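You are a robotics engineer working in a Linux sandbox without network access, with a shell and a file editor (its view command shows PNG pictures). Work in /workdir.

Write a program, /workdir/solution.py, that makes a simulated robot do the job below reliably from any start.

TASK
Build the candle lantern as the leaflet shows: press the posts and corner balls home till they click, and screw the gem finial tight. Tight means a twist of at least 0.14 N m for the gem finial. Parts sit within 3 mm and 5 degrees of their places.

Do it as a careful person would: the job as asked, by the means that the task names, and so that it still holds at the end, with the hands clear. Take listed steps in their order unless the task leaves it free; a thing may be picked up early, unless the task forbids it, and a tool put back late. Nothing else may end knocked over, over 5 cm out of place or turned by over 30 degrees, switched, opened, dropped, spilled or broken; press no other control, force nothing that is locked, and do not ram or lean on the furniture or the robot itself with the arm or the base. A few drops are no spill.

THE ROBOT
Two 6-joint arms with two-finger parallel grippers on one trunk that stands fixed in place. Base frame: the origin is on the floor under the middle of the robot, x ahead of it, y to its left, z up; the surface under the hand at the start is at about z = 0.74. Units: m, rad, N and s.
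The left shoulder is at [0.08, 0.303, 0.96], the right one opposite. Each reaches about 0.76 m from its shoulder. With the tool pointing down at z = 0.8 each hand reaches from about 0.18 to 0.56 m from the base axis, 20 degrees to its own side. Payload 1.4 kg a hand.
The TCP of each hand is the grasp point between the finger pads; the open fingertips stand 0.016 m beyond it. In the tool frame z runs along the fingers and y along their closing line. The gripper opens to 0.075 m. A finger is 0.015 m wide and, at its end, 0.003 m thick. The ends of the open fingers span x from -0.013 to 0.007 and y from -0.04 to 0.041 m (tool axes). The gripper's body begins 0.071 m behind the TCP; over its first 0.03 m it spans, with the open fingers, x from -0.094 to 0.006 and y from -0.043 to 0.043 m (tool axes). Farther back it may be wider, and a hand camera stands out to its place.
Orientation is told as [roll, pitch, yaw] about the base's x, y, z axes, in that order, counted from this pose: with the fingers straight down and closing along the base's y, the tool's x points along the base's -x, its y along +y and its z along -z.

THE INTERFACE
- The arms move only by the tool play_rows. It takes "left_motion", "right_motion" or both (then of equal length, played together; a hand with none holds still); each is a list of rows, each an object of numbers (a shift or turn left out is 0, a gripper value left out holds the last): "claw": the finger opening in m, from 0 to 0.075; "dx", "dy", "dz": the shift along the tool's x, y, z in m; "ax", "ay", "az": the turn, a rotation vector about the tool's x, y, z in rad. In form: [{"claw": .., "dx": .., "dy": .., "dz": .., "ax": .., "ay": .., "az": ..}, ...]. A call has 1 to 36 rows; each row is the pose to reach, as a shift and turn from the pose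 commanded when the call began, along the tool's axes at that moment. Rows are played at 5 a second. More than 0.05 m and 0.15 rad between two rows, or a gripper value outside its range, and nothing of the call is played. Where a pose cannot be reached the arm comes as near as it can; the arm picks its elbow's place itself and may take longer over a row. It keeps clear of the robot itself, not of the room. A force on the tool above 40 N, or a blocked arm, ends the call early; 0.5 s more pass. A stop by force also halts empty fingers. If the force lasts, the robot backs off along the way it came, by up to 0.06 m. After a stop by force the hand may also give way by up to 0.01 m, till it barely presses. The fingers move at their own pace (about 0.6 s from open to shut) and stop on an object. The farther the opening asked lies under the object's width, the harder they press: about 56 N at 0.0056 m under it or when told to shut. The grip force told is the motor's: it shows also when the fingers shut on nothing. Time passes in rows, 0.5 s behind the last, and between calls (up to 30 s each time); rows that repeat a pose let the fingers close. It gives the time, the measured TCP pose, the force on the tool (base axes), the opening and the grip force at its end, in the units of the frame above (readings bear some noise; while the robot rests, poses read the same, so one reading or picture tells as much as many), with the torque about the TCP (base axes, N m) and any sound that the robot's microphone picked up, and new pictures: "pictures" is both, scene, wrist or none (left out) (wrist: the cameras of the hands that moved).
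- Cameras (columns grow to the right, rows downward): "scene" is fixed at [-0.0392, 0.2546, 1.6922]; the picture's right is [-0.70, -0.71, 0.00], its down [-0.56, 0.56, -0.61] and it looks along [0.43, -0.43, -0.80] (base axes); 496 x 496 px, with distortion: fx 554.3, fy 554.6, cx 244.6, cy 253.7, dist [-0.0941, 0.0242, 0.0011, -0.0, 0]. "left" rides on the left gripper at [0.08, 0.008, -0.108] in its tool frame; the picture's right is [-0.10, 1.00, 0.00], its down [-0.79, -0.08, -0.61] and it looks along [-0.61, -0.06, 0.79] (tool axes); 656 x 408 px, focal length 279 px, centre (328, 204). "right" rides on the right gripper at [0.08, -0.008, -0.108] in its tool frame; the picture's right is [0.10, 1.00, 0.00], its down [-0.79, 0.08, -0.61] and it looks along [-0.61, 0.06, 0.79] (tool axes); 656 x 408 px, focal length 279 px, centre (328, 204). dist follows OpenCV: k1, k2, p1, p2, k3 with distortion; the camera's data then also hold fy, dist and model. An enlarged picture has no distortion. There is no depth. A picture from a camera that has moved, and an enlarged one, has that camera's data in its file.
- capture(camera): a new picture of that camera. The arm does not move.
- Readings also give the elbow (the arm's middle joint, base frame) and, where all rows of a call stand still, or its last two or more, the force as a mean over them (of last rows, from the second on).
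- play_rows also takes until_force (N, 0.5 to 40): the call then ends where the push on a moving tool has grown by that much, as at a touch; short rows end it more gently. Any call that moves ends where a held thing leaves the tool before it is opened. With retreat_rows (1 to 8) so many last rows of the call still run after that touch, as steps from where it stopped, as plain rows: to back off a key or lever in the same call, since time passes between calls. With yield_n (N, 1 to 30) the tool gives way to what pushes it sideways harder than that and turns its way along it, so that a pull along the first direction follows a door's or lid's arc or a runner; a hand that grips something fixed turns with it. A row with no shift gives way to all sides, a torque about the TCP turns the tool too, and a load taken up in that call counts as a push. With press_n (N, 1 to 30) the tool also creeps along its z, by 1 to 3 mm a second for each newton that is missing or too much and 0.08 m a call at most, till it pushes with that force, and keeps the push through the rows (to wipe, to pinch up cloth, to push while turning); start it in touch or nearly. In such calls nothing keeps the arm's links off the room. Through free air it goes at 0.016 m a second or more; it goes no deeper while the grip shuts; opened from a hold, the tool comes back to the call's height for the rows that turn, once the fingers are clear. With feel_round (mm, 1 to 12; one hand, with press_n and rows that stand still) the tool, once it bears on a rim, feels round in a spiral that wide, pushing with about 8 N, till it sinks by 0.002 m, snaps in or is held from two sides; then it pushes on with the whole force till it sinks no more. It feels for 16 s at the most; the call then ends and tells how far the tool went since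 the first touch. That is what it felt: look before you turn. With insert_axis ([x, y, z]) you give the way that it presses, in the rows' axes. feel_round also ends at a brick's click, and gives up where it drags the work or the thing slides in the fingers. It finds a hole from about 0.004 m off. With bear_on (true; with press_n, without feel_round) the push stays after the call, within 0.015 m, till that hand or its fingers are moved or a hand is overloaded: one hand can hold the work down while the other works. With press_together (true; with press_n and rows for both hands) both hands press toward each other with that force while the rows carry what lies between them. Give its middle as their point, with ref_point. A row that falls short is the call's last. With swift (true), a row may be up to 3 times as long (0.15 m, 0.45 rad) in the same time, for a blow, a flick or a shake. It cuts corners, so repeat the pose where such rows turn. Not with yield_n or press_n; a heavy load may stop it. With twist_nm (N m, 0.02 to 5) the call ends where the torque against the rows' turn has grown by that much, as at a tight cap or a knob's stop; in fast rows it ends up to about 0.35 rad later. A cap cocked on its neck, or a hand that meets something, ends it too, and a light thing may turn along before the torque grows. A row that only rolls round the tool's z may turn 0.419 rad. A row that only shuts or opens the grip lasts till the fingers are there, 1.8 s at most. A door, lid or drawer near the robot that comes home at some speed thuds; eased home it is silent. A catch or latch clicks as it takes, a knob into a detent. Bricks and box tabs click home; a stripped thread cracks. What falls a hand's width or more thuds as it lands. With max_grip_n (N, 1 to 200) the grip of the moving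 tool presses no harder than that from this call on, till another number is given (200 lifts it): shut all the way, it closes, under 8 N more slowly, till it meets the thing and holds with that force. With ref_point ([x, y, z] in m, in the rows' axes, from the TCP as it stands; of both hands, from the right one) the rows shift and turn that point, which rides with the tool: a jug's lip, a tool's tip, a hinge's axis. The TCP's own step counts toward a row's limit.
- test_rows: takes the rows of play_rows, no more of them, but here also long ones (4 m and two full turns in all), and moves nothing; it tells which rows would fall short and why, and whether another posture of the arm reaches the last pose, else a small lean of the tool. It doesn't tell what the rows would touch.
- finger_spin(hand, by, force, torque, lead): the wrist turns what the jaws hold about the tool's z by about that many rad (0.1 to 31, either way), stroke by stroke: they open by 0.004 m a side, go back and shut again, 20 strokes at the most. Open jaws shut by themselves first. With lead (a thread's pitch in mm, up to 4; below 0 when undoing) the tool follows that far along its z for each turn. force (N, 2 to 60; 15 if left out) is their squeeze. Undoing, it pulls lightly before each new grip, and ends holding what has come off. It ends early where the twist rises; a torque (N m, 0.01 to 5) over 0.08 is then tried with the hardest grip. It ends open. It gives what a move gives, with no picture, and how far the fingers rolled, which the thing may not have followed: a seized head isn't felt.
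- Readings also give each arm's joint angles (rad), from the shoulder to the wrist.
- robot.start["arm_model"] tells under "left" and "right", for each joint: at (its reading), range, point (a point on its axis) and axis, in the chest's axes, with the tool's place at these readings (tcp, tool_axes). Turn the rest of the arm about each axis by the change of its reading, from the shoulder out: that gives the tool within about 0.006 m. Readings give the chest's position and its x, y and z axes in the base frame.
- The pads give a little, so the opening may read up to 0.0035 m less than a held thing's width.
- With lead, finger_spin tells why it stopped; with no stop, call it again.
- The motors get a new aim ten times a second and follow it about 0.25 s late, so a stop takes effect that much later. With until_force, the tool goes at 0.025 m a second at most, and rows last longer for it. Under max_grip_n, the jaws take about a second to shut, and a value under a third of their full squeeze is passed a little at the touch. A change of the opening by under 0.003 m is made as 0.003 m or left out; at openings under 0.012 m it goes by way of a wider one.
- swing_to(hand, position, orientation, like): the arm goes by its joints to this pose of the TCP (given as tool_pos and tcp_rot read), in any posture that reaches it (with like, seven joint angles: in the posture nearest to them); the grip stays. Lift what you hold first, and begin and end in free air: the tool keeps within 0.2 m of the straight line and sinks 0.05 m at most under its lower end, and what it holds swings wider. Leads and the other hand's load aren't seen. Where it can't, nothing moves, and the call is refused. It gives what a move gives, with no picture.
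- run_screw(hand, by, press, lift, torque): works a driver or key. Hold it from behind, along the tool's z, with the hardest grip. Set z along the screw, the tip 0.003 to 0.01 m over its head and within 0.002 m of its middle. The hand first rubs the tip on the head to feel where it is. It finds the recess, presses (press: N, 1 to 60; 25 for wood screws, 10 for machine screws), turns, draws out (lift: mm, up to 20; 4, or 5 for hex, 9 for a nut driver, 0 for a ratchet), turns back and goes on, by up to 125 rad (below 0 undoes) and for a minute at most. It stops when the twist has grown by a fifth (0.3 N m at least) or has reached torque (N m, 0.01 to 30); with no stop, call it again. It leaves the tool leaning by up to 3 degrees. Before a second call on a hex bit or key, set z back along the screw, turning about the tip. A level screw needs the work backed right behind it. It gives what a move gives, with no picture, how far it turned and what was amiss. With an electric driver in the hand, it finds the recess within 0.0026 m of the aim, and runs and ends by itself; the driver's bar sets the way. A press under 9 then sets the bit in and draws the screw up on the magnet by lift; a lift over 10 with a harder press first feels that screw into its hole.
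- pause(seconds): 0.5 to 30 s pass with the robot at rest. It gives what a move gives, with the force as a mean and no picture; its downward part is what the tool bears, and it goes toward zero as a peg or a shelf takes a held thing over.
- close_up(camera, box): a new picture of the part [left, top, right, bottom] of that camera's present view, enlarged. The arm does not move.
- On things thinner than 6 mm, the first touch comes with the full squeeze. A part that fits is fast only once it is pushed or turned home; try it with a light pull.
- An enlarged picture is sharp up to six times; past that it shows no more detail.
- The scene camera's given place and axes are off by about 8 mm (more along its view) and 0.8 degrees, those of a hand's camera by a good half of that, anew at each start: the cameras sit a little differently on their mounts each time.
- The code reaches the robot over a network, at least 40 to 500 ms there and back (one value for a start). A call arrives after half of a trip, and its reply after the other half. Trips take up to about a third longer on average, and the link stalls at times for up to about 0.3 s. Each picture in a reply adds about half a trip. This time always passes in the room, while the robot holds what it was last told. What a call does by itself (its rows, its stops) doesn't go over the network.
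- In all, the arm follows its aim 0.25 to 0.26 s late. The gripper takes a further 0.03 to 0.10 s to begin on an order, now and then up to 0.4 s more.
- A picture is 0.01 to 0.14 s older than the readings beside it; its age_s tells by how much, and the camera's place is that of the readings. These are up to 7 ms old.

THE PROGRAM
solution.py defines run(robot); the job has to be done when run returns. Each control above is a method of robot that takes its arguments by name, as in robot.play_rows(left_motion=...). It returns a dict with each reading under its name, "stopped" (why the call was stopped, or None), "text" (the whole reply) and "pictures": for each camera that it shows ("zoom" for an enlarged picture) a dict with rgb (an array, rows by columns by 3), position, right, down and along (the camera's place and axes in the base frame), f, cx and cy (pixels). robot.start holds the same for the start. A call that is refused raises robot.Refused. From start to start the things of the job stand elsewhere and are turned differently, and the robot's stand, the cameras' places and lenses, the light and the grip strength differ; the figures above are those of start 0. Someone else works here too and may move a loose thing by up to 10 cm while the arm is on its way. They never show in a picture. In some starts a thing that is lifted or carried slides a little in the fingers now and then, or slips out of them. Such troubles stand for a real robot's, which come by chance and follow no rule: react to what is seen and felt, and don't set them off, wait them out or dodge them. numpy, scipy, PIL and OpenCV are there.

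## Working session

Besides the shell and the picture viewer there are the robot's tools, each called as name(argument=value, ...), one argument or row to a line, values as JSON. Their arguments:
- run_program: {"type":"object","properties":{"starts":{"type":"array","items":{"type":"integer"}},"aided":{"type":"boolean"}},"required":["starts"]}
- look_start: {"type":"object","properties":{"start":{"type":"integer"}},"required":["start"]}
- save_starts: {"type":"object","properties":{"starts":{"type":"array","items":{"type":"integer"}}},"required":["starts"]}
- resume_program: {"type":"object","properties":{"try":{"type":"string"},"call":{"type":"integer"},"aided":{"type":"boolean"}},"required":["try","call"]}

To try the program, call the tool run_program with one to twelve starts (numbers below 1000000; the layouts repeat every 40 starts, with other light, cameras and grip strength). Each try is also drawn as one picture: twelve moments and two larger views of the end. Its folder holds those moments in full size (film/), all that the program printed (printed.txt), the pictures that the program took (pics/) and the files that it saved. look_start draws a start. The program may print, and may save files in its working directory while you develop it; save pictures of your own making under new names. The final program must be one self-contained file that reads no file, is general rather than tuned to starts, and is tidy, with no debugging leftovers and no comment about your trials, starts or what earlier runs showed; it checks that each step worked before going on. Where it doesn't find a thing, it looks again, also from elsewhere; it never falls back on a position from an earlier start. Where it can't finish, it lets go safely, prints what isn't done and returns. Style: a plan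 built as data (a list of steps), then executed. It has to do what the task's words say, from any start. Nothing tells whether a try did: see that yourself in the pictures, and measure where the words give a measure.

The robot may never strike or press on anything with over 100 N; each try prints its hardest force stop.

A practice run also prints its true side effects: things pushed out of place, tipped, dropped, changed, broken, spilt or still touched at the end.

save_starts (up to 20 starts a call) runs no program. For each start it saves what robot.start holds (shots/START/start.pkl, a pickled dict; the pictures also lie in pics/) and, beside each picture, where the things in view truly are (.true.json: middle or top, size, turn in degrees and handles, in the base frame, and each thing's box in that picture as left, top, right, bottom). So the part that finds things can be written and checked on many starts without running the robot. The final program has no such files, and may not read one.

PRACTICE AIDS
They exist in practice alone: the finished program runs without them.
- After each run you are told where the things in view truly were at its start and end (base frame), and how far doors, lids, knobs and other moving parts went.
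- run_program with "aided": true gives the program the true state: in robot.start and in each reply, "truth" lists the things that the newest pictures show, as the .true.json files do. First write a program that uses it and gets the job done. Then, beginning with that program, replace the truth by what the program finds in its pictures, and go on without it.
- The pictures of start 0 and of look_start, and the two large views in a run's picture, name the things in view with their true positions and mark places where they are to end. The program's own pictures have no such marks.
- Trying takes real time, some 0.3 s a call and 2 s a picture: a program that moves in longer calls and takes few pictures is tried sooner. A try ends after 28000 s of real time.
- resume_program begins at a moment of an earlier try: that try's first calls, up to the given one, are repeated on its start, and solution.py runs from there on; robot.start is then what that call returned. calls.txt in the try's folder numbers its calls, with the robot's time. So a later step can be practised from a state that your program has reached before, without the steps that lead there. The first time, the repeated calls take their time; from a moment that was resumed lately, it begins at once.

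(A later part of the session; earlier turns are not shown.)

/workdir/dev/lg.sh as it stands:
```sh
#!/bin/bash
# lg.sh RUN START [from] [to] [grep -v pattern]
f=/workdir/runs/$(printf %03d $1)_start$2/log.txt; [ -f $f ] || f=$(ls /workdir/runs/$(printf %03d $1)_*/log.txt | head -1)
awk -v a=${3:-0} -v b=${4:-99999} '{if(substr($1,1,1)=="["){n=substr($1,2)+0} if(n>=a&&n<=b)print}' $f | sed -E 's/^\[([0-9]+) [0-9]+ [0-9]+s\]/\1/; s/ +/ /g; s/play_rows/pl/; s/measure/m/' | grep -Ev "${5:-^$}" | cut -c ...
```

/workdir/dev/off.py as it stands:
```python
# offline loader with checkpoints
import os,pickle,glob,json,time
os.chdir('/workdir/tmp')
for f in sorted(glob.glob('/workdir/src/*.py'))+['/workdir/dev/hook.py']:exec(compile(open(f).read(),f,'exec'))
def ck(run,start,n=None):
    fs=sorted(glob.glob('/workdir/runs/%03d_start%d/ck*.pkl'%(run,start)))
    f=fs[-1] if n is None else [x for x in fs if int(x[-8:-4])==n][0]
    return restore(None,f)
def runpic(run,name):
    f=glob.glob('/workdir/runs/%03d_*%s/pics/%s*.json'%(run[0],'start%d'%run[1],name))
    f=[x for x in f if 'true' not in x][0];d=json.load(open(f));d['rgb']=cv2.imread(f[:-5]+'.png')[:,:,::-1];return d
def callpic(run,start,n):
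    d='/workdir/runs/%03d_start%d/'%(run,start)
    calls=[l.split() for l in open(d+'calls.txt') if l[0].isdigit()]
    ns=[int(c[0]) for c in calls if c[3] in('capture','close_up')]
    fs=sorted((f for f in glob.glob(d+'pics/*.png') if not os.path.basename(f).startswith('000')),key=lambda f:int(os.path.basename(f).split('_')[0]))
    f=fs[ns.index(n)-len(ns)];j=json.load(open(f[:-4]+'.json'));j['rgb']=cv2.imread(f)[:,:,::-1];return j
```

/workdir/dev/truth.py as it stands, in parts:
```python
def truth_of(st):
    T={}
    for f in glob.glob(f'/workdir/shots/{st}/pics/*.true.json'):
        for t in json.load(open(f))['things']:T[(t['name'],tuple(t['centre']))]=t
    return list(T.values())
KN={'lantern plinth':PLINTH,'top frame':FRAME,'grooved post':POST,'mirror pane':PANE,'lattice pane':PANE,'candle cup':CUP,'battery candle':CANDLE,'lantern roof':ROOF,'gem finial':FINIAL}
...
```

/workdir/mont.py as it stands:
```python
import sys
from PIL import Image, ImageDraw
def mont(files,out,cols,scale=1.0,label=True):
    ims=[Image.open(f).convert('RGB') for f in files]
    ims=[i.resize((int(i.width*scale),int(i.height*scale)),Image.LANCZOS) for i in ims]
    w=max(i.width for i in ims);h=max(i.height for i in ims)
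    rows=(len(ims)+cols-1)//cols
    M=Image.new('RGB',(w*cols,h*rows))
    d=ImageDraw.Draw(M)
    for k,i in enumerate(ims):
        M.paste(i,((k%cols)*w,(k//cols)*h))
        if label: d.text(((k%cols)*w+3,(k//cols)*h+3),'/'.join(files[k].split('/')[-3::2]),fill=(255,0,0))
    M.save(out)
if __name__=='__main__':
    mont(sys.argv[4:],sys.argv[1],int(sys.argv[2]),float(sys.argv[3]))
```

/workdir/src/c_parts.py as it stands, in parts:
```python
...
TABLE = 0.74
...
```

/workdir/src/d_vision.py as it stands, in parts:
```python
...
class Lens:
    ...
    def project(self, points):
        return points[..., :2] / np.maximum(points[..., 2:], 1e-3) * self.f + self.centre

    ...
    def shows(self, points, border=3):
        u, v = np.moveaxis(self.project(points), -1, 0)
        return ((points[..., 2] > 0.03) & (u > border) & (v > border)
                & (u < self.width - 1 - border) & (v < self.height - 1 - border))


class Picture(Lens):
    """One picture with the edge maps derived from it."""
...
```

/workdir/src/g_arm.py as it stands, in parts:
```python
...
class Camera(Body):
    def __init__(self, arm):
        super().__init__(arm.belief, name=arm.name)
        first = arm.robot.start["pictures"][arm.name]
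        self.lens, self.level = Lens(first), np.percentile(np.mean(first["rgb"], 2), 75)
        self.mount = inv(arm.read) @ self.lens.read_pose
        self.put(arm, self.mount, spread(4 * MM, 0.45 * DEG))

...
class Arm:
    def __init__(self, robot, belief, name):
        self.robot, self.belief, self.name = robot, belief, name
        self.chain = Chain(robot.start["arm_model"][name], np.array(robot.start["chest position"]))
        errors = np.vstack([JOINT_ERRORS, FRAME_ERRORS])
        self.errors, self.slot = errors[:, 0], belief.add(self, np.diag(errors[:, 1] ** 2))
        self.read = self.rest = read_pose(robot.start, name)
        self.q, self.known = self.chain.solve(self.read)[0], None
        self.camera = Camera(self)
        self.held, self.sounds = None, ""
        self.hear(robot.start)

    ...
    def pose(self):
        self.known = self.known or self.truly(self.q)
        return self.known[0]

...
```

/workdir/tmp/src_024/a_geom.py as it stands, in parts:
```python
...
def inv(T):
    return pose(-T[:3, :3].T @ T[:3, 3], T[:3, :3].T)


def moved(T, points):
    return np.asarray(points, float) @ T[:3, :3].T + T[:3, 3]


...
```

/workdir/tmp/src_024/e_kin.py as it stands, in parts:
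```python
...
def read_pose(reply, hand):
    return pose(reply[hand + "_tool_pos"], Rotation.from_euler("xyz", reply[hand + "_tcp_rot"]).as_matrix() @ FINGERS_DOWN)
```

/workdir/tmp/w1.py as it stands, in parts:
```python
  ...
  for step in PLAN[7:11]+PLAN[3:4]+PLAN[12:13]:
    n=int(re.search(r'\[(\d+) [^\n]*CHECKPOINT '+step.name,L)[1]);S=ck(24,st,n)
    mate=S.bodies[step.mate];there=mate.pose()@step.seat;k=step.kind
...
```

```bash
cd /workdir; cat src/e_kin.py; sed -n 1,138p src/b_shape.py | grep -n "def \|class \|\"\"\"" ; ls shots/12 shots/12/pics; cat dev/truth.py; cat tmp/n1.py
```

```text
# ---------------------------------------------------------------------------
# Kinematics
# ---------------------------------------------------------------------------

class Chain:
    """One arm's geometry. Joints: swing, shoulder, elbow, wrist pitch, wrist side, roll."""

    def __init__(self, model, chest):
        used = [k for k, axis in enumerate(model["axis"]) if any(axis)]
        at, limits = np.array(model["at"])[used], np.array(model["range"])[used]
        base, shoulder, elbow, wrist, side, _ = np.array(model["point"])[used] + chest
        axes, reach = np.array(model["tool_axes"]), np.array(model["tcp"]) + chest - wrist
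        pitch_axis, side_axis = np.array(model["axis"])[used][[3, 4]]
        link = unit(np.cross(pitch_axis, side_axis))
        link *= np.sign(link @ (side - wrist))
        self.base = np.r_[base[:2], shoulder[2]]
        self.offset = np.linalg.norm((shoulder - base)[:2])
        self.upper, self.fore = np.linalg.norm(elbow - shoulder), np.linalg.norm(wrist - elbow)
        self.link = link @ (side - wrist)
        self.hand = axes @ (reach - self.link * link) * [1, 0, 1]
        self.crook = at[2] - math.acos(unit(elbow - shoulder) @ unit(wrist - elbow))
        half = np.diff(limits, axis=1)[:, 0] / 2
        self.low = np.r_[-2.5, limits[1, 0], self.crook, -half[3:]]
        self.high = np.r_[2.5, limits[1:3, 1], half[3:]]

    def frames(self, q):
        """Joint points (..., 6, 3), joint axes (..., 6, 3) and the tool pose (..., 4, 4)."""
        q = np.asarray(q, float)[..., None]
        swing, shoulder, elbow, pitch, side, roll = np.moveaxis(q, -2, 0)
        out = np.concatenate([np.cos(swing), np.sin(swing), 0 * swing], -1)
        across = np.cross(UP, out)

        def way(angle):
            return np.sin(angle) * out + np.cos(angle) * UP

        total = shoulder + elbow + pitch
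        points = [self.base + 0 * out, self.base + self.offset * out]
        for length, angle in ((self.upper, shoulder), (self.fore, shoulder + elbow - self.crook), (self.link, total)):
            points.append(points[-1] + length * way(angle))
        back = way(total + math.pi / 2)
        z = np.cos(side) * way(total) - np.sin(side) * across
        x = np.cos(roll) * back + np.sin(roll) * np.cross(z, back)
        T = np.zeros(q.shape[:-2] + (4, 4))
        T[..., :3, :] = np.stack([x, np.cross(z, x), z, points[-1] + self.hand[0] * x + self.hand[2] * z], -1)
        T[..., 3, 3] = 1
        return np.stack(points + points[-1:], -2), np.stack([UP + 0 * out, across, across, across, back, z], -2), T

    def tool(self, q):
        return self.frames(q)[2]

    def jacobian(self, q):
        points, axes, T = self.frames(q)
        return np.vstack([np.cross(axes, T[:3, 3] - points).T, axes.T])

    def solve(self, T):
        """Joint angles for tool poses, and the room (rad) to the nearest limit; below 0 is out of reach."""
        x, z = T[..., :3, 0], T[..., :3, 2]
        hub = T[..., :3, 3] - self.hand[0] * x - self.hand[2] * z - self.base
        swing = np.arctan2(hub[..., 1], hub[..., 0])
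        out = np.stack([np.cos(swing), np.sin(swing), 0 * swing], -1)
        side = -np.arcsin(np.clip((z * np.cross(UP, out)).sum(-1), -1, 1))
        total = np.arctan2((z * out).sum(-1), z[..., 2]) % (2 * math.pi)
        back = np.cos(total)[..., None] * out - np.sin(total)[..., None] * UP
        roll = np.arctan2((x * np.cross(z, back)).sum(-1), (x * back).sum(-1))
        far = np.hypot(hub[..., 0], hub[..., 1]) - self.offset - self.link * np.sin(total)
        high = hub[..., 2] - self.link * np.cos(total)
        cosine = (far ** 2 + high ** 2 - self.upper ** 2 - self.fore ** 2) / (2 * self.upper * self.fore)
        bend = np.arccos(np.clip(cosine, -1, 1))
        shoulder = np.arctan2(far, high) - np.arctan2(self.fore * np.sin(bend), self.upper + self.fore * np.cos(bend))
        q = np.stack([swing, shoulder, bend + self.crook, total - shoulder - bend - self.crook, side, roll], -1)
        room = np.minimum(q - self.low, self.high - q)
        room[..., 2] = np.minimum(0.8 * (1 - cosine), self.high[2] - q[..., 2])
        return q, room.min(-1)


def read_pose(reply, hand):
    return pose(reply[hand + "_tool_pos"], Rotation.from_euler("xyz", reply[hand + "_tcp_rot"]).as_matrix() @ FINGERS_DOWN)
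7:def hull_planes(corners):
12:def box_corners(x, y, z):
16:class Shape:
17:    """Built from profiles given in mm as (half width, height, weight of that rim), bottom to top
18:    along the outside; a rim of weight 0 is not looked for."""
20:    def __init__(self, spacing=2.0):
25:    def line(self, a, b, normal_a, normal_b, weight=1.0, dark=0):
26:        """dark: +1 if the side of normal_b looks darker than that of normal_a, -1 if lighter."""
40:    def lathe(self, profile, sides=0, at=(0, 0), ribs=1.0, stretch=(1, 1), dark=0, phase=0.5):
41:        """A body of revolution (sides=0) or a prism with that many sides."""
49:        def corner(level, k):
52:        def normal(level, k):
68:    def solid(self, corners):
74:    def block(self, profile, sides=12, at=(0, 0), phase=0.5):
79:    def box(self, x, y, z, top=1.0, foot=0.2, ribs=0.3):
84:    def add(self, other, T):
93:    def edges(self, eye):
94:        """Points, tangents, weights and dark sides of the edges turned towards an eye (own frame)."""
124:    def hides(self, eye, points, margin=-0.25 * MM):
125:        """Which points lie behind or inside the solids, grown by the margin (own frame)."""
136:    def distance(self, points):
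137:        """A lower bound of each point's distance to the solids, negative inside (own frame)."""
shots/12:
pics
start.pkl

shots/12/pics:
000_left.json
000_left.png
000_left.true.json
000_right.json
000_right.png
000_right.true.json
000_scene.json
000_scene.png
000_scene.true.json
def truth_of(st):
    T={}
    for f in glob.glob(f'/workdir/shots/{st}/pics/*.true.json'):
        for t in json.load(open(f))['things']:T[(t['name'],tuple(t['centre']))]=t
    return list(T.values())
KN={'lantern plinth':PLINTH,'top frame':FRAME,'grooved post':POST,'mirror pane':PANE,'lattice pane':PANE,'candle cup':CUP,'battery candle':CANDLE,'lantern roof':ROOF,'gem finial':FINIAL}
def truth_pose(t):
    k=KN.get(t['name'],BALL);R=turn(UP*t['yaw']*DEG)
    return k,pose(t['centre'],R)@pose(-k.middle)
exec(open('/workdir/dev/off.py').read())
for s,name,stepn in((4,'ball 4',15),(14,'candle',2)):
    S=ck(25,s);part=S.bodies[name];k=part.kind;step=PLAN[stepn];T=part.pose();seat=S.bodies[step.mate].pose()@step.seat
    print(s,name,T[:3,3]/MM,'axis',T[:3,2],'tray',S.bodies['tray'].pose()[:3,3]/MM,yaw_of(S.bodies['tray'].pose())/DEG,'in tray',moved(inv(S.bodies['tray'].pose()),T[:3,3])/MM)
    for arm in S.arms:
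        for wo in((),[part]):
            c=pick_costs(S.room(without=wo),arm,part,GAPE);v=S.values(k,seat,2,[part])[arm];v0=S.values(k,seat,0,[part])[arm]
            print('  ',arm.name,len(wo),'picks',(c<NEVER).sum(),np.sort(c,axis=None)[:3],'values',(v<NEVER).sum(),(v0<NEVER).sum(),'both',np.sort(c+v,axis=None)[:3])
```

```bash
cd /workdir; python dev/mont.py tmp/a.png 5 0.62 $(for s in 0 1 2 3 4 5 6 7 8 9 10 11 12 13 14; do ls shots/$s/pics/*scene.png; done)
```

```text
python3.13: can't open file '/workdir/dev/mont.py': [Errno 2] No such file or directory
```

View /workdir/tmp/a.png

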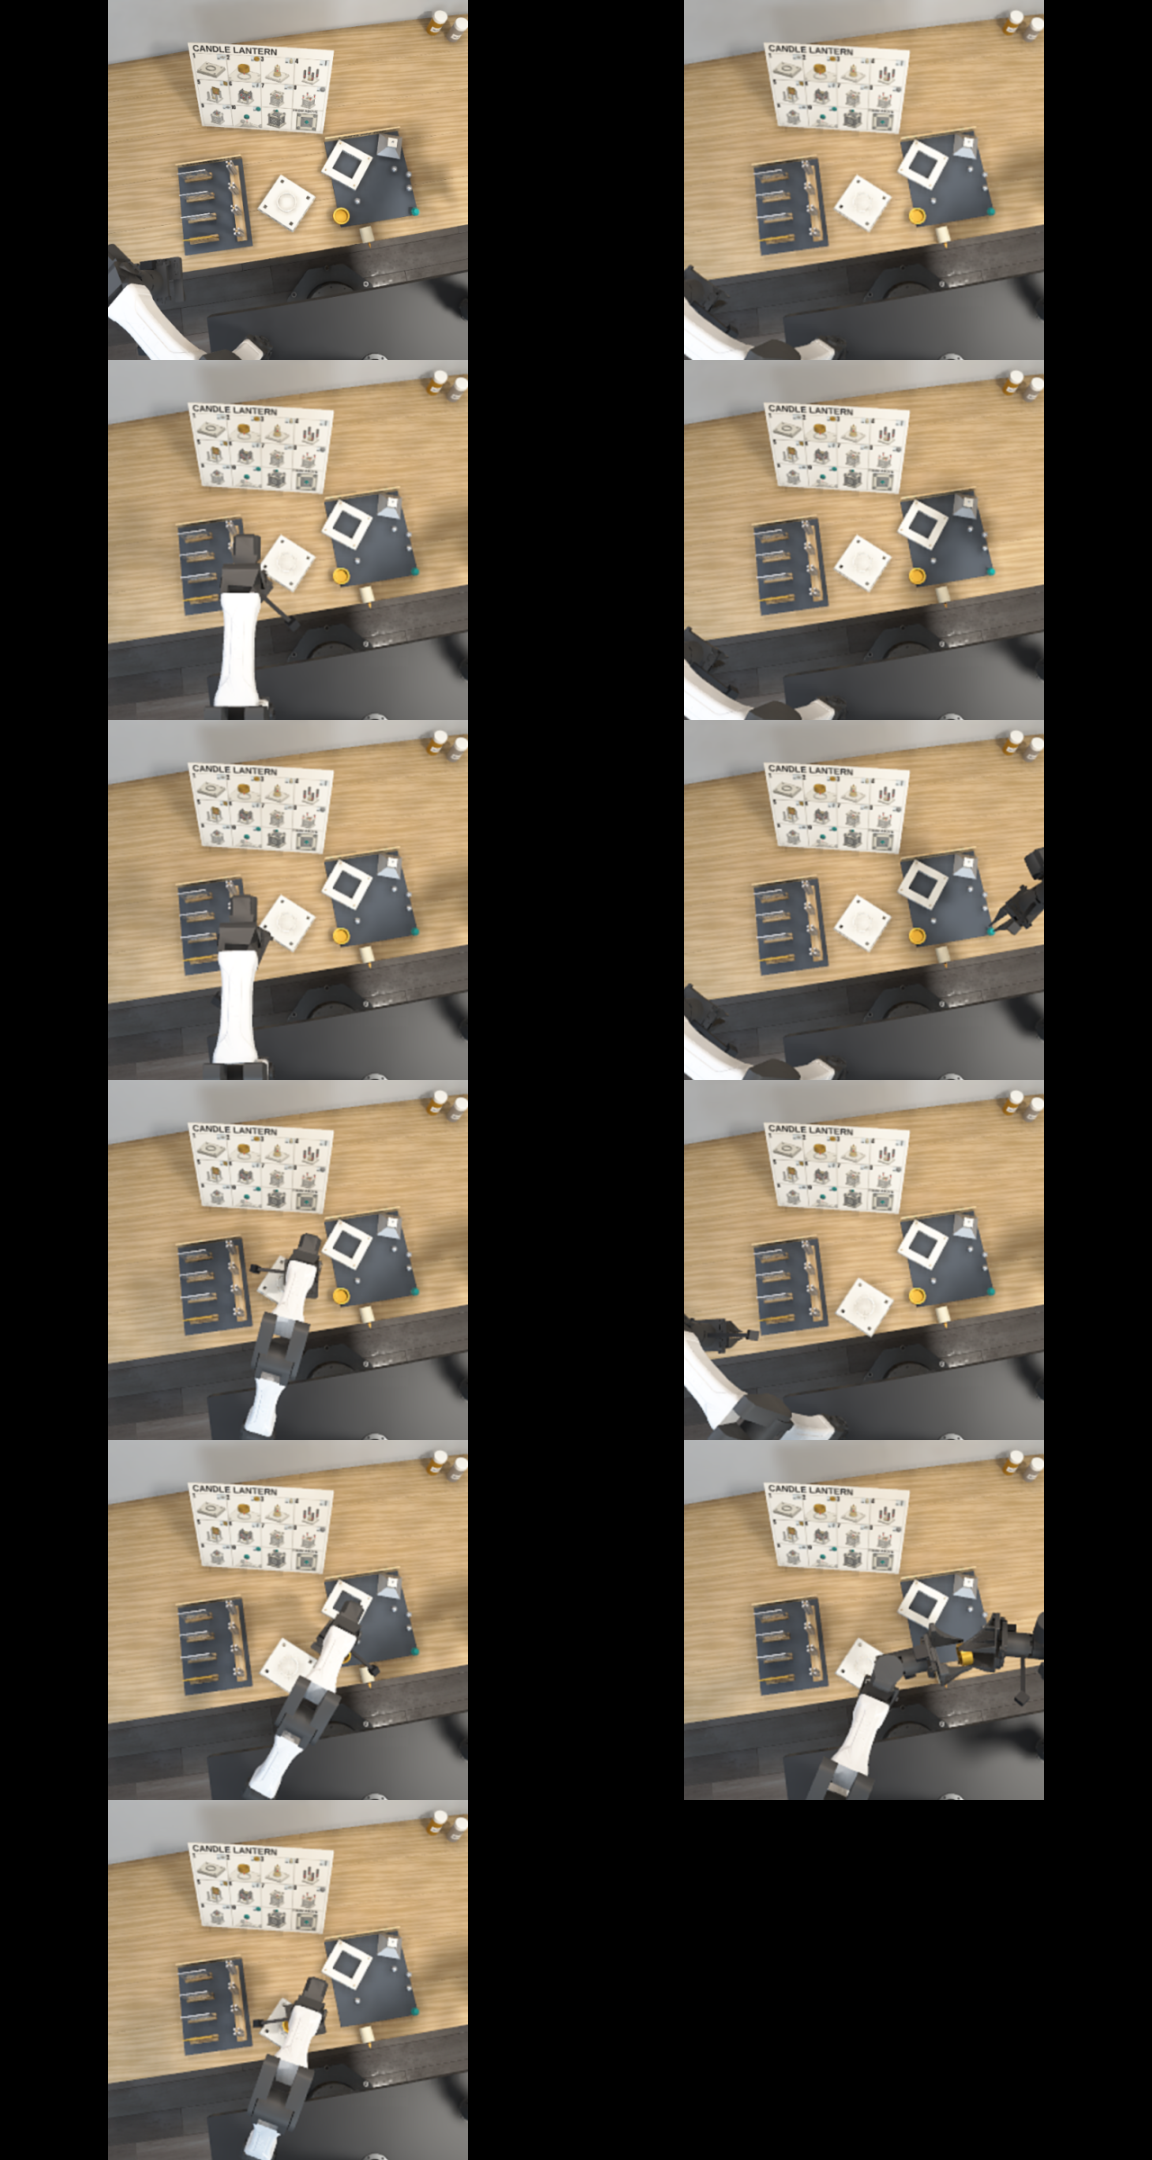

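```bash
cd /workdir; ls . dev; cat > tmp/e1.py <<'E'
exec(open('/workdir/dev/off.py').read());exec(open('/workdir/dev/truth.py').read())
ims=[]
for s in range(20):
    th=truth_of(s);posts=np.array([t['centre'] for t in th if t['name']=='grooved post'])
    pl=[t for t in th if t['name']=='lantern plinth'][0]
    d=pickle.load(open(f'/workdir/shots/{s}/start.pkl','rb'))['pictures']['scene']
    rx=posts[:,0].mean()
    C=pose(d['position'],np.array([d['right'],d['down'],d['along']]).T)
    xs=np.arange(0.45,-0.1,-0.002);ys=np.arange(0.6,-0.7,-0.002)
    P=np.stack(np.broadcast_arrays(xs[:,None],ys[None],TABLE),-1);c=moved(inv(C),P.reshape(-1,3))
    uv=cv2.projectPoints(c,np.zeros(3),np.zeros(3),np.array([[d['f'],0,d['cx']],[0,d.get('fy',d['f']),d['cy']],[0,0,1]]),np.array(d.get('dist',[0]*5),float))[0].reshape(len(xs),len(ys),2).astype(np.float32)
    im=cv2.remap(np.ascontiguousarray(d['rgb'][:,:,::-1]),uv,None,cv2.INTER_LINEAR)
    for x,col in((rx,(0,255,0)),(rx-.19,(0,0,255))):
        r=int((0.45-x)/.002);im[r,::4]=col
    cv2.putText(im,'%d rx %.0f pl %.0f'%(s,rx*1e3,pl['centre'][0]*1e3),(3,268),0,.6,(0,255,255),2);ims.append(im)
    print(s,'rack x %.3f y %.3f'%(rx,posts[:,1].mean()),len(posts),'plinth',np.round(pl['centre'],3),pl['yaw'],[t['name'] for t in th if t['name'] not in KN][:0])
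cv2.imwrite('a.png',np.vstack([np.hstack(ims[i:i+3]) for i in range(0,18,3)]))
E
python tmp/e1.py
```

```text
.:
dev
log.txt
mont.py
pics
runs
shots
solution.py
src
start0
tmp

dev:
build.sh
e1.py
e10.py
e11.py
e2.py
e3.py
e4.py
e5.py
e6.py
e7.py
e8.py
e9.py
ed.py
ex2.py
exlib.py
geo0.py
hook.py
lay.py
lg.sh
load.py
m1.py
m2.py
m3.py
m4.py
off.py
ov.py
plat.py
plat2.py
shapefit.py
st.py
t1.py
t10.py
t11.py
t12.py
t13.py
t14.py
t15.py
t16.py
t17.py
t18.py
t19.py
t2.py
t3.py
t4.py
t5.py
t6.py
t7.py
t8.py
t9.py
truth.py
u1.py
u2.py
u3.py
u4.py
u5.py
v1.py
0 rack x 0.398 y -0.040 4 plinth [ 0.49 -0.21  0.75] -164.0 []
1 rack x 0.469 y -0.050 4 plinth [ 0.4  -0.22  0.75] -141.0 []
2 rack x 0.433 y 0.065 4 plinth [ 0.4  -0.07  0.75] -82.0 []
3 rack x 0.355 y 0.050 4 plinth [ 0.38 -0.1   0.75] 30.0 []
4 rack x 0.437 y -0.033 4 plinth [ 0.51 -0.23  0.75] -9.0 []
5 rack x 0.337 y 0.046 4 plinth [ 0.45 -0.13  0.75] -7.0 []
6 rack x 0.447 y -0.049 4 plinth [ 0.44 -0.21  0.75] 13.0 []
7 rack x 0.419 y -0.041 4 plinth [ 0.47 -0.23  0.75] 2.0 []
8 rack x 0.499 y 0.211 4 plinth [0.51 0.04 0.75] 124.0 []
9 rack x 0.330 y 0.057 4 plinth [ 0.42 -0.1   0.75] -26.0 []
10 rack x 0.343 y 0.063 4 plinth [ 0.31 -0.11  0.75] 157.0 []
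11 rack x 0.428 y -0.042 4 plinth [ 0.47 -0.23  0.75] -4.0 []
12 rack x 0.487 y 0.007 4 plinth [ 0.51 -0.14  0.75] 27.0 []
13 rack x 0.485 y 0.053 4 plinth [ 0.54 -0.1   0.75] 6.0 []
14 rack x 0.490 y 0.317 4 plinth [0.47 0.16 0.75] 48.0 []
15 rack x 0.329 y 0.012 4 plinth [ 0.35 -0.14  0.75] -104.0 []
16 rack x 0.440 y -0.001 4 plinth [ 0.43 -0.17  0.75] 87.0 []
17 rack x 0.450 y -0.044 4 plinth [ 0.49 -0.19  0.75] -92.0 []
18 rack x 0.447 y 0.115 4 plinth [ 0.52 -0.04  0.75] -111.0 []
19 rack x 0.382 y -0.039 4 plinth [ 0.4  -0.18  0.75] -88.0 []
```

View /workdir/tmp/a.png

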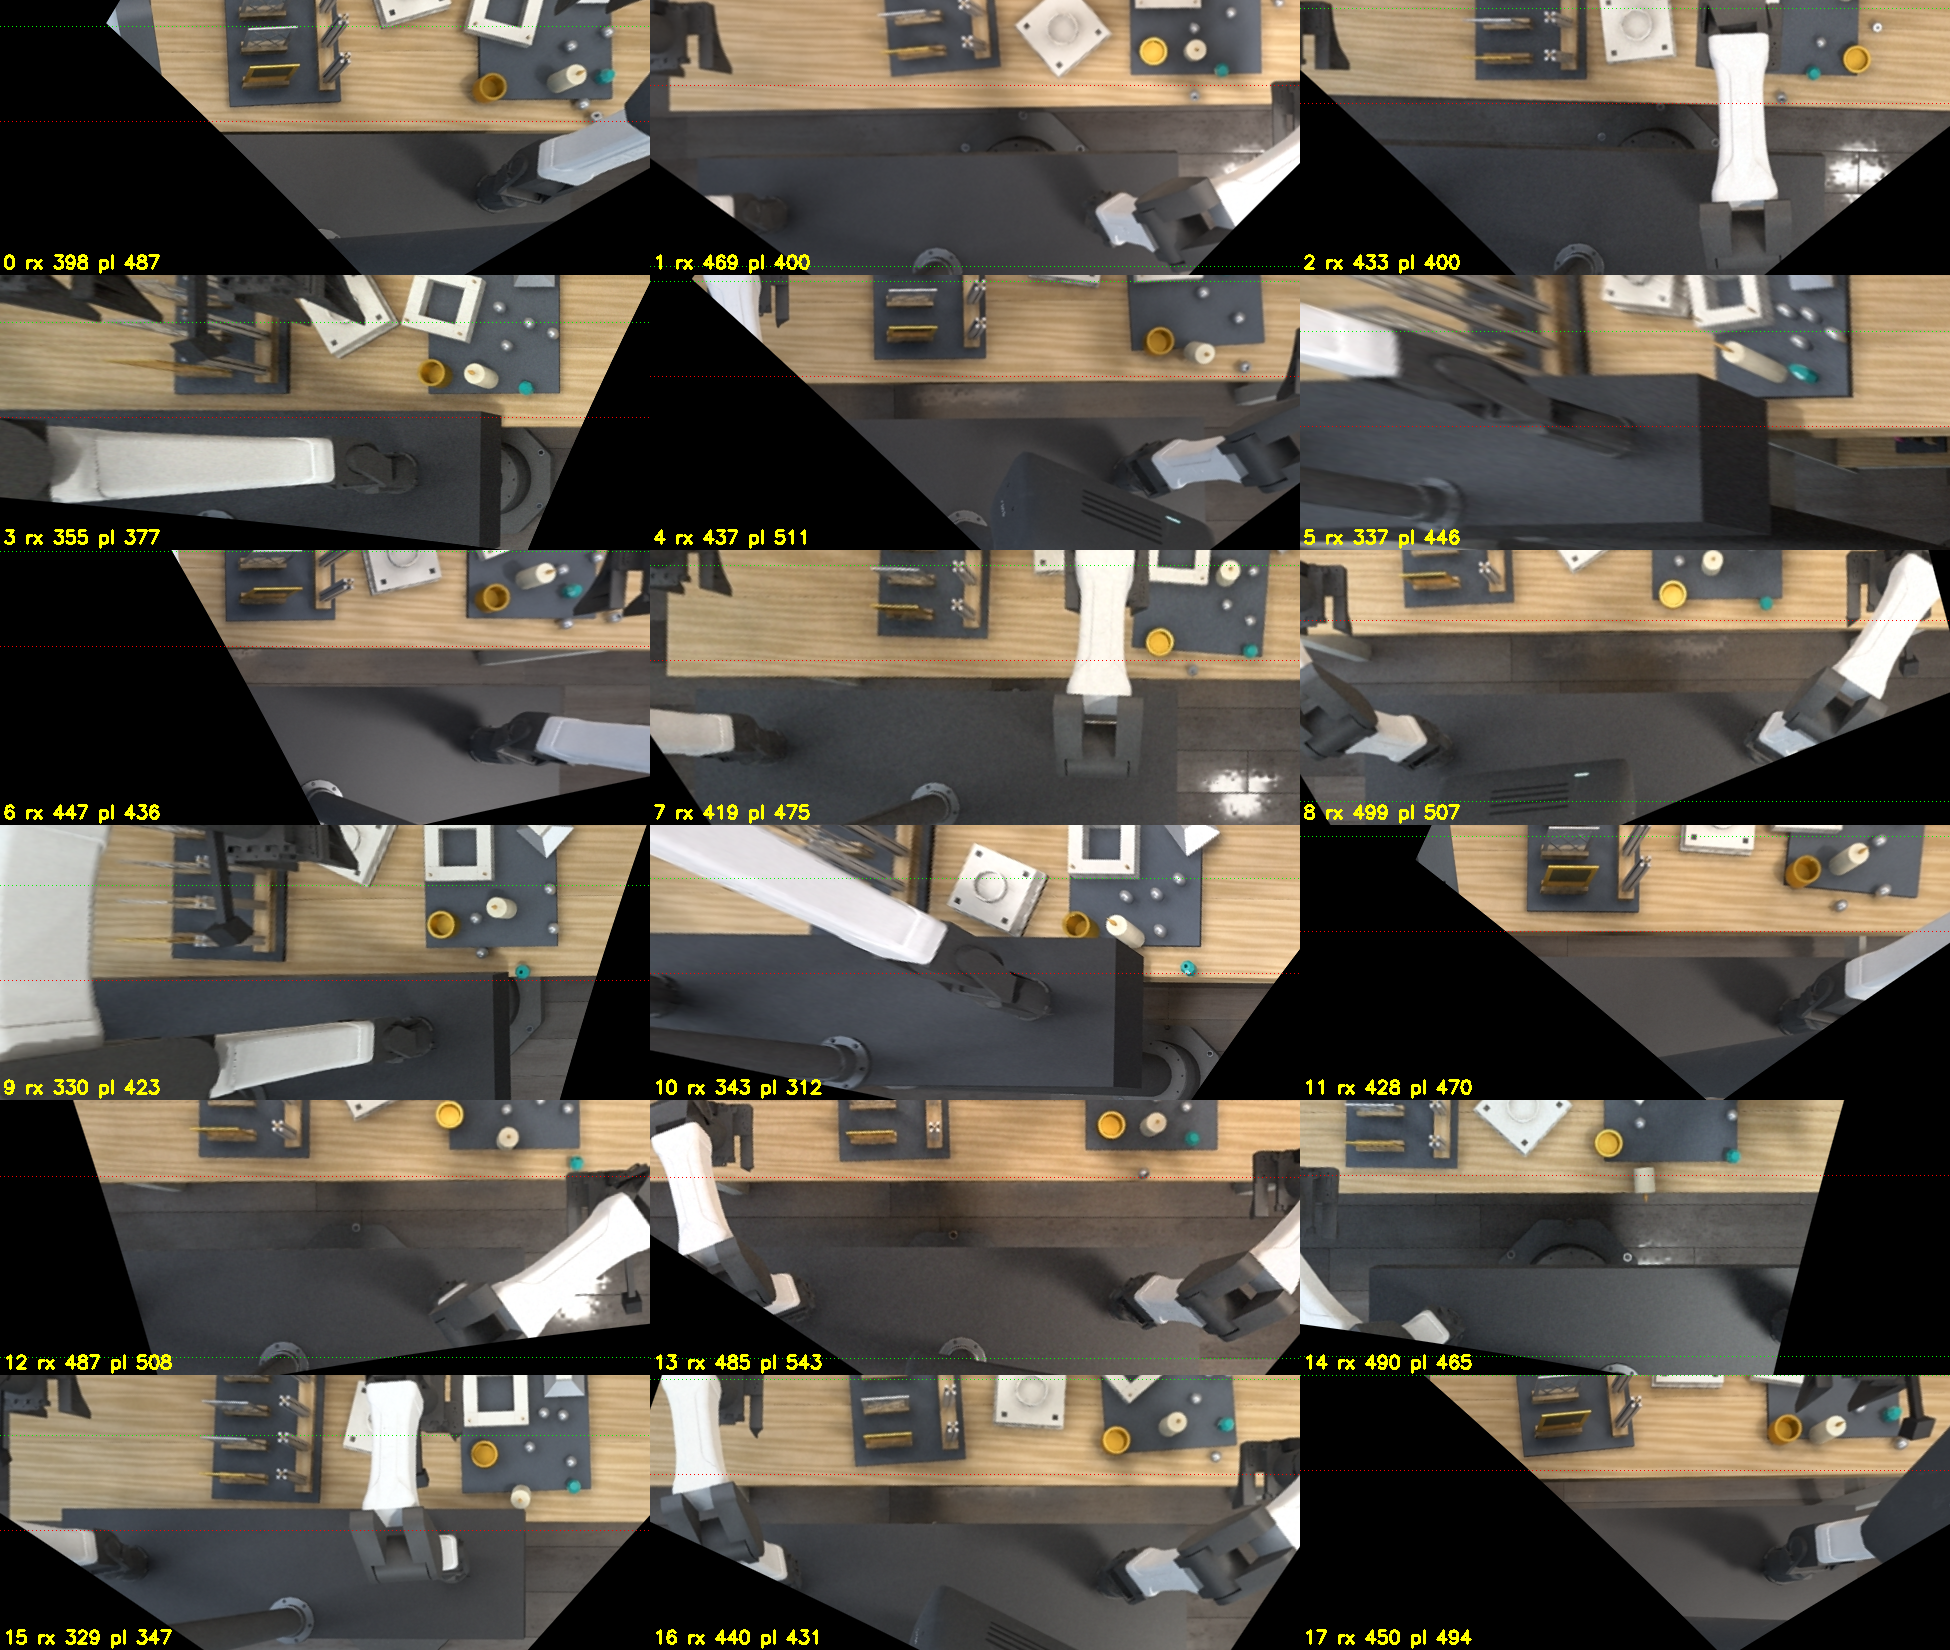

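```bash
cd /workdir; for s in 2 4 6 19; do echo == $s; W=110 dev/lg.sh 25 $s | awk '/CHECKPOINT top frame/{f=1} f' | grep -E "CHECK|FETCH|PLACE|INSPECT|TROUBLE|PUSHED| IN " | sed -E 's/CHECKPOINT/#/; s/\[ /[/g' | head -42; done
```

```text
== 2
744 # top frame
746 FETCH frame right cost 2.0 tilt 0 [-50.5 -2. 19. ]
759 PLACE costs [0.39 0.43 0.47]
781 IN [-0.85 0.65 1.06 -0.01 0.02 0.01]
785 # far left ball
786 FETCH ball 1 right cost 2.0 tilt 7 [-1. 1.73 11.5 ]
798 PLACE costs [1.37 1.55 1.86]
803 INSPECT [0.05 0.07 -1. ]
804 PLACE costs [2.25 2.3 2.32]
819 PUSHED 12 [0.09 0.4 1.78 0.06 -0.65 -0.1 ] 
820 PUSHED 20 [-0.23 0.04 1.49 -0.26 -0.82 -0.23] 
821 PUSHED 28 [-0.56 0.28 -0.8 -0.42 -0.88 -0.24] snap
823 IN [0.49 0.61 -0.08 -0.15 -1.14 -0.29]
827 # far right ball
828 FETCH ball 3 right cost 2.1 tilt 2 [-0.52 -1.93 11.5 ]
840 PLACE costs [1.32 1.41 1.46]
845 INSPECT [-0.04 0.03 -1. ]
846 PLACE costs [1.27 1.27 1.4 ]
865 PUSHED 12 [0.04 -1.2 1.39 -0.17 -0.76 -0.79] 
866 PUSHED 20 [0.18 -1.49 -0.38 -0.24 -0.87 -0.85] snap
868 IN [0.03 -0.25 0.02 -0.32 -0.94 -0.52]
872 # near left ball
873 FETCH ball 4 right cost 11.9 tilt 7 [-1.13 4.2 -10.83]
887 PLACE costs [1000020.08 1000020.08 1000020.08]
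906 PLACE costs [4.15 1000001.79 1000001.79]
932 PUSHED 12 [-1.05 -1.48 4.59 -0.35 0.58 1.67] 
933 PUSHED 20 [-1.62 -0.98 4.64 -0.35 1.02 2.16] 
934 PUSHED 28 [-1.39 -0.71 4.59 -0.23 1.52 2.78] 
936 IN [-0.98 -0.98 4.62 -0.19 1.41 2.74]
937 TROUBLE near left ball : the ball 4 does not go home
938 PLACE costs [3.8 1000001.75 1000001.75]
955 PUSHED 12 [3. -1.71 4.23 -1.09 -1.29 0.86] 
956 TROUBLE near left ball : row 10 steps farther than a row can; nothing moved
957 PLACE costs [6.79 6.98 1000001.8 ]
972 PUSHED 12 [2.05 -2.27 4.34 -1.62 -1.14 0.61] 
973 TROUBLE near left ball : row 10 steps farther than a row can; nothing moved
974 PLACE costs [7.02 9.75 1000001.81]
986 PUSHED 12 [-1.2 -2.65 4.6 -1.36 0.91 0.13] 
987 PUSHED 20 [-0.97 -2.71 4.45 -1.37 1.09 0.46] 
988 PUSHED 28 [-1.41 -2.65 4.31 -1.44 1.61 0.71] 
990 IN [-1.18 -1.47 4.74 -1.32 1.44 0.89]
991 TROUBLE near left ball : the ball 4 does not go home
== 4
715 # top frame
717 FETCH frame right cost 1.6 tilt 0 [-2. 50.5 19. ]
728 PLACE costs [0.39 0.42 0.73]
771 IN [-0.66 -0.43 0.59 -0.02 0. -0. ]
775 # far left ball
776 FETCH ball 1 right cost 2.0 tilt 1 [1.13 4.2 10.83]
787 PLACE costs [2.4 2.43 1000000.35]
793 INSPECT [0.08 0.01 -1. ]
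794 PLACE costs [1.81 1.94 1.95]
811 PUSHED 12 [0.79 -0.09 0.9 0.11 -0.12 0.08] 
812 PUSHED 20 [0.47 -0.3 0.14 0.24 -0.01 0.12] snap
814 IN [-0.7 0.42 -0.12 0.44 0.18 0.07]
818 # far right ball
819 FETCH ball 2 right cost 2.1 tilt 16 [1. 1.73 11.5 ]
831 PLACE costs [1.39 1.99 2.33]
836 TROUBLE far right ball : the hole of the ball 2 does not show
837 PLACE costs [4. 4.07 1000000.87]
843 INSPECT [0.35 0.02 -0.94]
844 PLACE costs [2.1 2.13 2.16]
857 PUSHED 12 [0.52 -0.43 1.19 0.45 -0.18 -0.15] 
858 PUSHED 20 [0.83 -0.36 -0.32 0.92 -0.01 -0.22] snap
860 IN [-0.17 0.46 -0.43 0.97 -0.12 0.02]
864 # near left ball
865 FETCH ball 3 right cost 2.9 tilt 11 [-0.38 -0.22 11.66]
875 TROUBLE near left ball : the fingers do not get round the ball 3
876 FETCH ball 3 right cost 3.3 tilt 7 [-4.2 1.13 10.83]
889 PLACE costs [2.31 2.32 1000000.28]
894 INSPECT [-0.18 0.02 -0.98]
895 PLACE costs [2.11 2.12 2.77]
906 PUSHED 12 [0.51 -0.38 1.42 -0.02 -0.46 -0.24] 
907 PUSHED 20 [0.5 -0.52 1.29 0.14 -0.27 -0.37] 
908 PUSHED 28 [0.28 -0.1 1.3 0.29 0.05 -0.44] 
910 IN [0.17 -0.29 1.84 0.15 0.3 -0.59]
911 TROUBLE near left ball : the ball 3 does not go home
912 PLACE costs [3.9 5.03 5.07]
917 INSPECT [-0.19 0.03 -0.98]
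918 PLACE costs [3.97 5.04 5.08]
928 PUSHED 12 [0.38 -0.03 1.52 -0.23 -0.12 -0.41] 
929 PUSHED 20 [0.5 -0.2 1.41 -0.16 -0.18 -0.88] 
930 PUSHED 28 [0.42 -0.11 1.38 -0.14 -0.33 -1.13] 
932 IN [0.15 -0.01 1.76 -0.4 -0.15 -0.99]
933 TROUBLE near left ball : the ball 3 does not go home
== 6
691 # top frame
693 FETCH frame right cost 2.2 tilt 0 [-50.5 2. 19. ]
704 TROUBLE top frame : the fingers do not get round the frame
705 FETCH frame right cost 1.8 tilt 0 [-2. 50.5 19. ]
718 PLACE costs [0.38 0.42 1.01]
760 IN [0.88 0.23 0.99 0.05 0.07 -0.26]
764 # far left ball
765 FETCH ball 4 right cost 2.0 tilt 0 [-2. 0. 11.5]
776 PLACE costs [2.33 2.59 2.6 ]
781 INSPECT [0.37 -0.16 -0.92]
782 PLACE costs [2.45 2.47 2.5 ]
798 PUSHED 12 [0.66 -0.75 2.4 -1.35 -0.33 0.32] 
799 PUSHED 20 [0.37 -0.79 2.3 -1.63 -0.43 0.49] 
800 PUSHED 28 [0.17 -0.63 2.19 -1.92 -0.54 0.6 ] 
802 IN [-0.06 0.29 2.21 -1.84 -0.31 0.85]
803 TROUBLE far left ball : the ball 4 does not go home
804 PLACE costs [3.72 4.83 5.41]
809 INSPECT [0.31 -0.22 -0.93]
810 PLACE costs [3.62 4.72 5.32]
823 PUSHED 12 [0.09 -1.47 2.64 -1.44 -0.02 0.06] 
824 PUSHED 20 [-0.14 -1.66 2.8 -1.89 0.17 0.51] 
825 PUSHED 28 [-0.45 -1.64 2.98 -2.3 0.15 0.98] 
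827 IN [-0.5 -0.35 2.92 -2.07 0.21 1.15]
828 TROUBLE far left ball : the ball 4 does not go home
829 PLACE costs [6.57 7.07 1000000.36]
834 INSPECT [0.34 -0.16 -0.93]
835 PLACE costs [6.52 6.55 7.07]
848 PUSHED 12 [0.7 -1.08 2.12 -0.57 -0.17 0.6 ] 
849 PUSHED 20 [0.94 -1.57 2.06 -0.87 -0.21 0.98] 
850 PUSHED 28 [0.97 -1.62 2.02 -1.1 -0.01 1.67] 
852 IN [0.28 -0.12 1.95 -0.89 0.19 1.84]
853 TROUBLE far left ball : the ball 4 does not go home
854 PLACE costs [1.38 2.12 2.16]
859 INSPECT [0.37 -0.17 -0.91]
860 PLACE costs [7.76 9.45 1000000.42]
870 PUSHED 12 [-0.28 -1.33 2.14 -0.64 0.51 -0.01] 
871 PUSHED 20 [-0.1 -1.63 2.04 -0.84 0.88 0.38] 
872 PUSHED 28 [0.62 -0.86 1.76 -0.78 1.15 0.56] 
874 IN [0.19 -0.07 2.07 -0.67 1.37 0.69]
875 TROUBLE far left ball : the ball 4 does not go home
876 PLACE costs [8.78 10.71 11.81]
881 INSPECT [0.29 -0.21 -0.93]
== 19
660 # top frame
662 FETCH frame right cost 1.3 tilt 0 [50.5 2. 19. ]
676 PLACE costs [0.39 0.44 0.45]
702 IN [-0.17 -0.49 0.61 0.13 -0.01 0.07]
706 # far left ball
707 FETCH ball 1 right cost 1.8 tilt 3 [2.17 3.76 10.83]
718 PLACE costs [2.38 2.38 2.7 ]
741 PUSHED 12 [-0.61 -1.04 2.98 -0.96 0.34 0.3 ] 
742 PUSHED 20 [-0.59 -0.65 3.05 -1.39 0.39 0.48] 
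743 PUSHED 28 [-0.79 -0.9 1.97 -1.98 0.47 0.63] 
745 IN [-0.9 -1.05 2.03 -2.08 0.67 0.69]
746 TROUBLE far left ball : the ball 1 does not go home
747 PLACE costs [1.88 1.97 2.3 ]
752 INSPECT [-0.1 -0. -1. ]
753 PLACE costs [3.04 3.07 3.08]
777 PUSHED 12 [0.3 -0.13 2.33 -0.03 -0.34 -0.19] 
778 PUSHED 20 [0.23 -0.12 0.86 0.04 -0.33 -0.14] snap
780 IN [0.4 -1.18 0.39 -0.29 -0.34 -0.23]
784 # far right ball
785 FETCH ball 2 right cost 1.8 tilt 5 [2.17 3.76 10.83]
799 PLACE costs [2.29 2.32 2.4 ]
804 INSPECT [0.06 0.01 -1. ]
805 PLACE costs [1.86 1.88 1.88]
819 PUSHED 12 [-0.49 -0.31 1.09 -0.05 0.06 0.03] 
820 PUSHED 20 [-0.38 -0.65 -0.56 -0.12 0.32 0.16] snap
822 IN [0.33 -0.29 -0.35 -0.21 0.22 0.18]
826 # near left ball
827 FETCH ball 4 right cost 1.9 tilt 4 [0. 2. 11.5]
839 PLACE costs [1000013.37 1000013.37 1000013.37]
839 TROUBLE near left ball : the hands cannot meet at the ball 4
840 PLACE costs [1000013.37 1000013.37 1000013.37]
840 TROUBLE near left ball : the hands cannot meet at the ball 4
841 PLACE costs [1000013.37 1000013.37 1000013.37]
841 TROUBLE near left ball : the hands cannot meet at the ball 4
842 PLACE costs [1000013.37 1000013.37 1000013.37]
842 TROUBLE near left ball : the hands cannot meet at the ball 4
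843 PLACE costs [1000013.37 1000013.37 1000013.37]
843 TROUBLE near left ball : the hands cannot meet at the ball 4
844 PLACE costs [1000013.37 1000013.37 1000013.37]
844 TROUBLE near left ball : the hands cannot meet at the ball 4
845 PLACE costs [1000013.37 1000013.37 1000013.37]
845 TROUBLE near left ball : the hands cannot meet at the ball 4
```

```bash
cd /workdir; for s in 0 2 4 6 9 12 14 19; do tail -1 runs/025_start$s/log.txt | cut -c1-30; done; W=150 dev/lg.sh 25 4 864 876 'test_rows'; W=150 dev/lg.sh 25 6 693 705 'test_rows'; for s in 0 2 4 6 9 12 14 19; do grep -h "get round" runs/025_start$s/log.txt | cut -c1-100 | sed "s/^/$s /"; done
```

```text
[760 884 203s] play_rows r 10 
[1235 1919 277s]     pane 3 pl
[1021 1205 247s] play_rows r 1
[1214 1685 292s] play_rows l 1
[210 446 96s] play_rows r 11 [
[418 613 116s] play_rows l 11 
[217 249 82s] play_rows l 23 [
[857 886 217s] play_rows r 14 
864 m r ball 2 True sup 0.76 seen 0.93 surp 1 moved [ 0.2 0.1 -0.2 -0. 0. -0. ] z4.5
864 SEATED [np.True_] [ 0.22 0.13 -0.12 -0. -0. -0. ]
864 CHECKPOINT near left ball
865 FETCH ball 3 right cost 2.9 tilt 11 [-0.38 -0.22 11.66]
866 pl r 36 [228.91 199. 180.09 -42.77 9.83 229.9 ] F[-2. 1. -1.] T[-0.04 0.01 0.03] w36.3 
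867 pl r 8 [-94.98 -7.95 35.69 1.57 4.67 43.22] F[ 1. -1. 2.] T[0. 0.05 0.01] w36.3 
868 m r ball 3 True sup 0.90 seen 0.93 surp 5 moved [-2.2 -2.2 2.5 -0.5 -0.3 -0.2] z4.5
869 m r right True sup 0.79 seen 1.00 surp 0 moved [-0. -0. 0. -0. 0. 0.] z2.6
870 pl r 2 [-3.99 -1.86 12.65 -0.64 -0.24 0.56] F[ 2. -3. 0.] T[ 0.01 0.02 -0.01] w36.3 
871 pl r 1 [ 1.39 3.06 -5.33 -0.99 -0.19 -0.45] F[-1. 1. -1.] T[ 0.01 -0.02 -0.02] w36.3 
872 m r ball 3 True sup 0.92 seen 0.93 surp 1 moved [ 0.2 -0.1 1.2 -0.1 -0.1 0. ] z4.5
873 m r right True sup 0.78 seen 1.00 surp 0 moved [-0. -0. -0. -0. 0. 0.] z2.6
874 pl r 3 [ 1.16 -0.64 18.58 -0.22 0.01 -0.35] F[ 0. -0. 2.] T[0.03 0.03 0.02] w36.3 
875 pl r 3 [ 0.29 -0.6 -25. 1.79 -0.23 0.11] F[-6. 7. -0.] T[-0.05 -0.09 0.04] w36.3 
875 TROUBLE near left ball : the fingers do not get round the ball 3
876 FETCH ball 3 right cost 3.3 tilt 7 [-4.2 1.13 10.83]
693 FETCH frame right cost 2.2 tilt 0 [-50.5 2. 19. ]
694 pl r 25 [ 215.94 -149.61 120.5 17.06 51.84 154.42] F[ 2. -1. -1.] T[ 0.06 -0.02 0.02] w40.0 
695 m r frame True sup 0.94 seen 0.83 surp 2 moved [-0.7 -0.9 1.2 0. -0. -0.3] z1.8
696 m r right True sup 0.80 seen 1.00 surp 0 moved [-0. -0. -0. -0. -0. 0.] z2.6
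697 pl r 2 [ 0.29 -1.13 14.29 0.4 -0.09 0.28] F[-4. 2. 2.] T[0.05 0.05 0.07] w40.0 
698 m r frame True sup 0.94 seen 0.82 surp 0 moved [-0. -0.2 0.2 -0. -0. -0.1] z1.7
699 m r right True sup 0.77 seen 1.00 surp 0 moved [-0. -0. -0. -0. -0. 0.] z2.6
700 pl r 4 [-1.33 0.9 24.61 0.3 -0.11 0.09] F[ 2. -1. 2.] T[0.05 0.07 0. ] w40.0 
701 pl r 1 [ 1.64 0.69 0.08 -0.38 0.1 -0.36] F[ 6. -4. -3.] T[0. 0.01 0.02] w40.0 
702 pl r 1 [ 0.06 -0.07 -1.74 -0.27 0.12 -0.09] F[ 3. -1. -0.] T[-0.03 0.01 -0.04] w40.0 
703 pl r 1 [ 0.07 -0.1 -2.09 -0.09 0. -0.27] F[-3. 3. 1.] T[-0.06 0.01 -0.03] w40.0 
704 pl r 4 [ 1.14 1.05 -38.84 -0.22 -0.11 -0.22] F[ 0. -0. -1.] T[-0.07 -0.03 0.02] w40.0 
704 TROUBLE top frame : the fingers do not get round the frame
705 FETCH frame right cost 1.8 tilt 0 [-2. 50.5 19. ]
0 [248 328 67s] TROUBLE near left post : the fingers do not get round the post 3
0 [422 523 106s] TROUBLE left lattice pane : the fingers do not get round the pane 1
2 [649 920 170s] TROUBLE front lattice pane : the fingers do not get round the pane 3
2 [662 939 172s] TROUBLE front lattice pane : the fingers do not get round the pane 3
4 [398 460 114s] TROUBLE left lattice pane : the fingers do not get round the pane 1
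4 [607 648 157s] TROUBLE front lattice pane : the fingers do not get round the pane 3
4 [875 966 214s] TROUBLE near left ball : the fingers do not get round the ball 3
6 [578 697 167s] TROUBLE front lattice pane : the fingers do not get round the pane 3
6 [704 831 192s] TROUBLE top frame : the fingers do not get round the frame
```

```bash
cd /workdir; W=120 dev/lg.sh 25 9 | grep -E "finial|TROUBLE" | head -20; cat > tmp/e2.py <<'E'
exec(open('/workdir/dev/off.py').read())
d='/workdir/runs/025_start9/'
calls=[l.split() for l in open(d+'calls.txt') if l[0].isdigit()]
ims=[]
for n in [int(c[0]) for c in calls if c[3]=='capture']:
    j=callpic(25,9,n);p=Picture(j);c=moved(inv(p.read_pose),np.array([0.159,-0.444,0.752]))
    if p.shows(c,-10) and len(ims)<6:
        u=p.project(c);im=np.ascontiguousarray(j['rgb'][:,:,::-1]);cv2.circle(im,tuple(np.int32(u)),25,(0,0,255),1);cv2.putText(im,str(n),(3,400),0,.7,(0,255,0),2);ims.append(im);print(n,u,c,p.read_pose[:3,3])
while len(ims)%3:ims.append(0*ims[0])
cv2.imwrite('a.png',np.vstack([np.hstack(ims[i:i+3]) for i in range(0,len(ims),3)]))
E
python tmp/e2.py
```

```text
51 examine finial sup 0.49 seen 0.79 col 0.97 [ 0.17 -0.44 0.75] tilt 0/0
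60 examine finial sup 0.54 seen 0.87 col 0.87 [ 0.16 -0.44 0.75] tilt 0/0
79 examine finial sup 0.54 seen 0.87 col 0.83 [ 0.16 -0.44 0.75] tilt 1/0
86 TROUBLE plinth within reach : cannot find the finial
116 examine finial sup 0.55 seen 0.88 col 0.90 [ 0.16 -0.44 0.75] tilt 0/0
139 examine finial sup 0.52 seen 0.81 col 0.77 [ 0.16 -0.44 0.75] tilt 0/0
146 TROUBLE plinth within reach : cannot find the finial
165 examine finial sup 0.41 seen 0.87 col 0.93 [ 0.16 -0.44 0.75] tilt 1/0
182 examine finial sup 0.50 seen 0.81 col 1.00 [ 0.17 -0.44 0.75] tilt 1/0
209 TROUBLE plinth within reach : cannot find the finial
39 [ 24.54 210.01] [-0.42  0.01  0.39] [ 0.28 -0.01  1.11]
50 [360.04  27.54] [ 0.04 -0.19  0.3 ] [ 0.13 -0.47  1.11]
59 [391.58 168.86] [ 0.09 -0.05  0.38] [ 0.2  -0.54  1.13]
70 [ 67.58 159.69] [-0.35 -0.06  0.38] [ 0.13 -0.06  1.1 ]
78 [215.27 166.83] [-0.15 -0.05  0.37] [ 0.37 -0.45  1.1 ]
101 [391.75  12.76] [ 0.06 -0.19  0.28] [ 0.15 -0.51  1.08]
```

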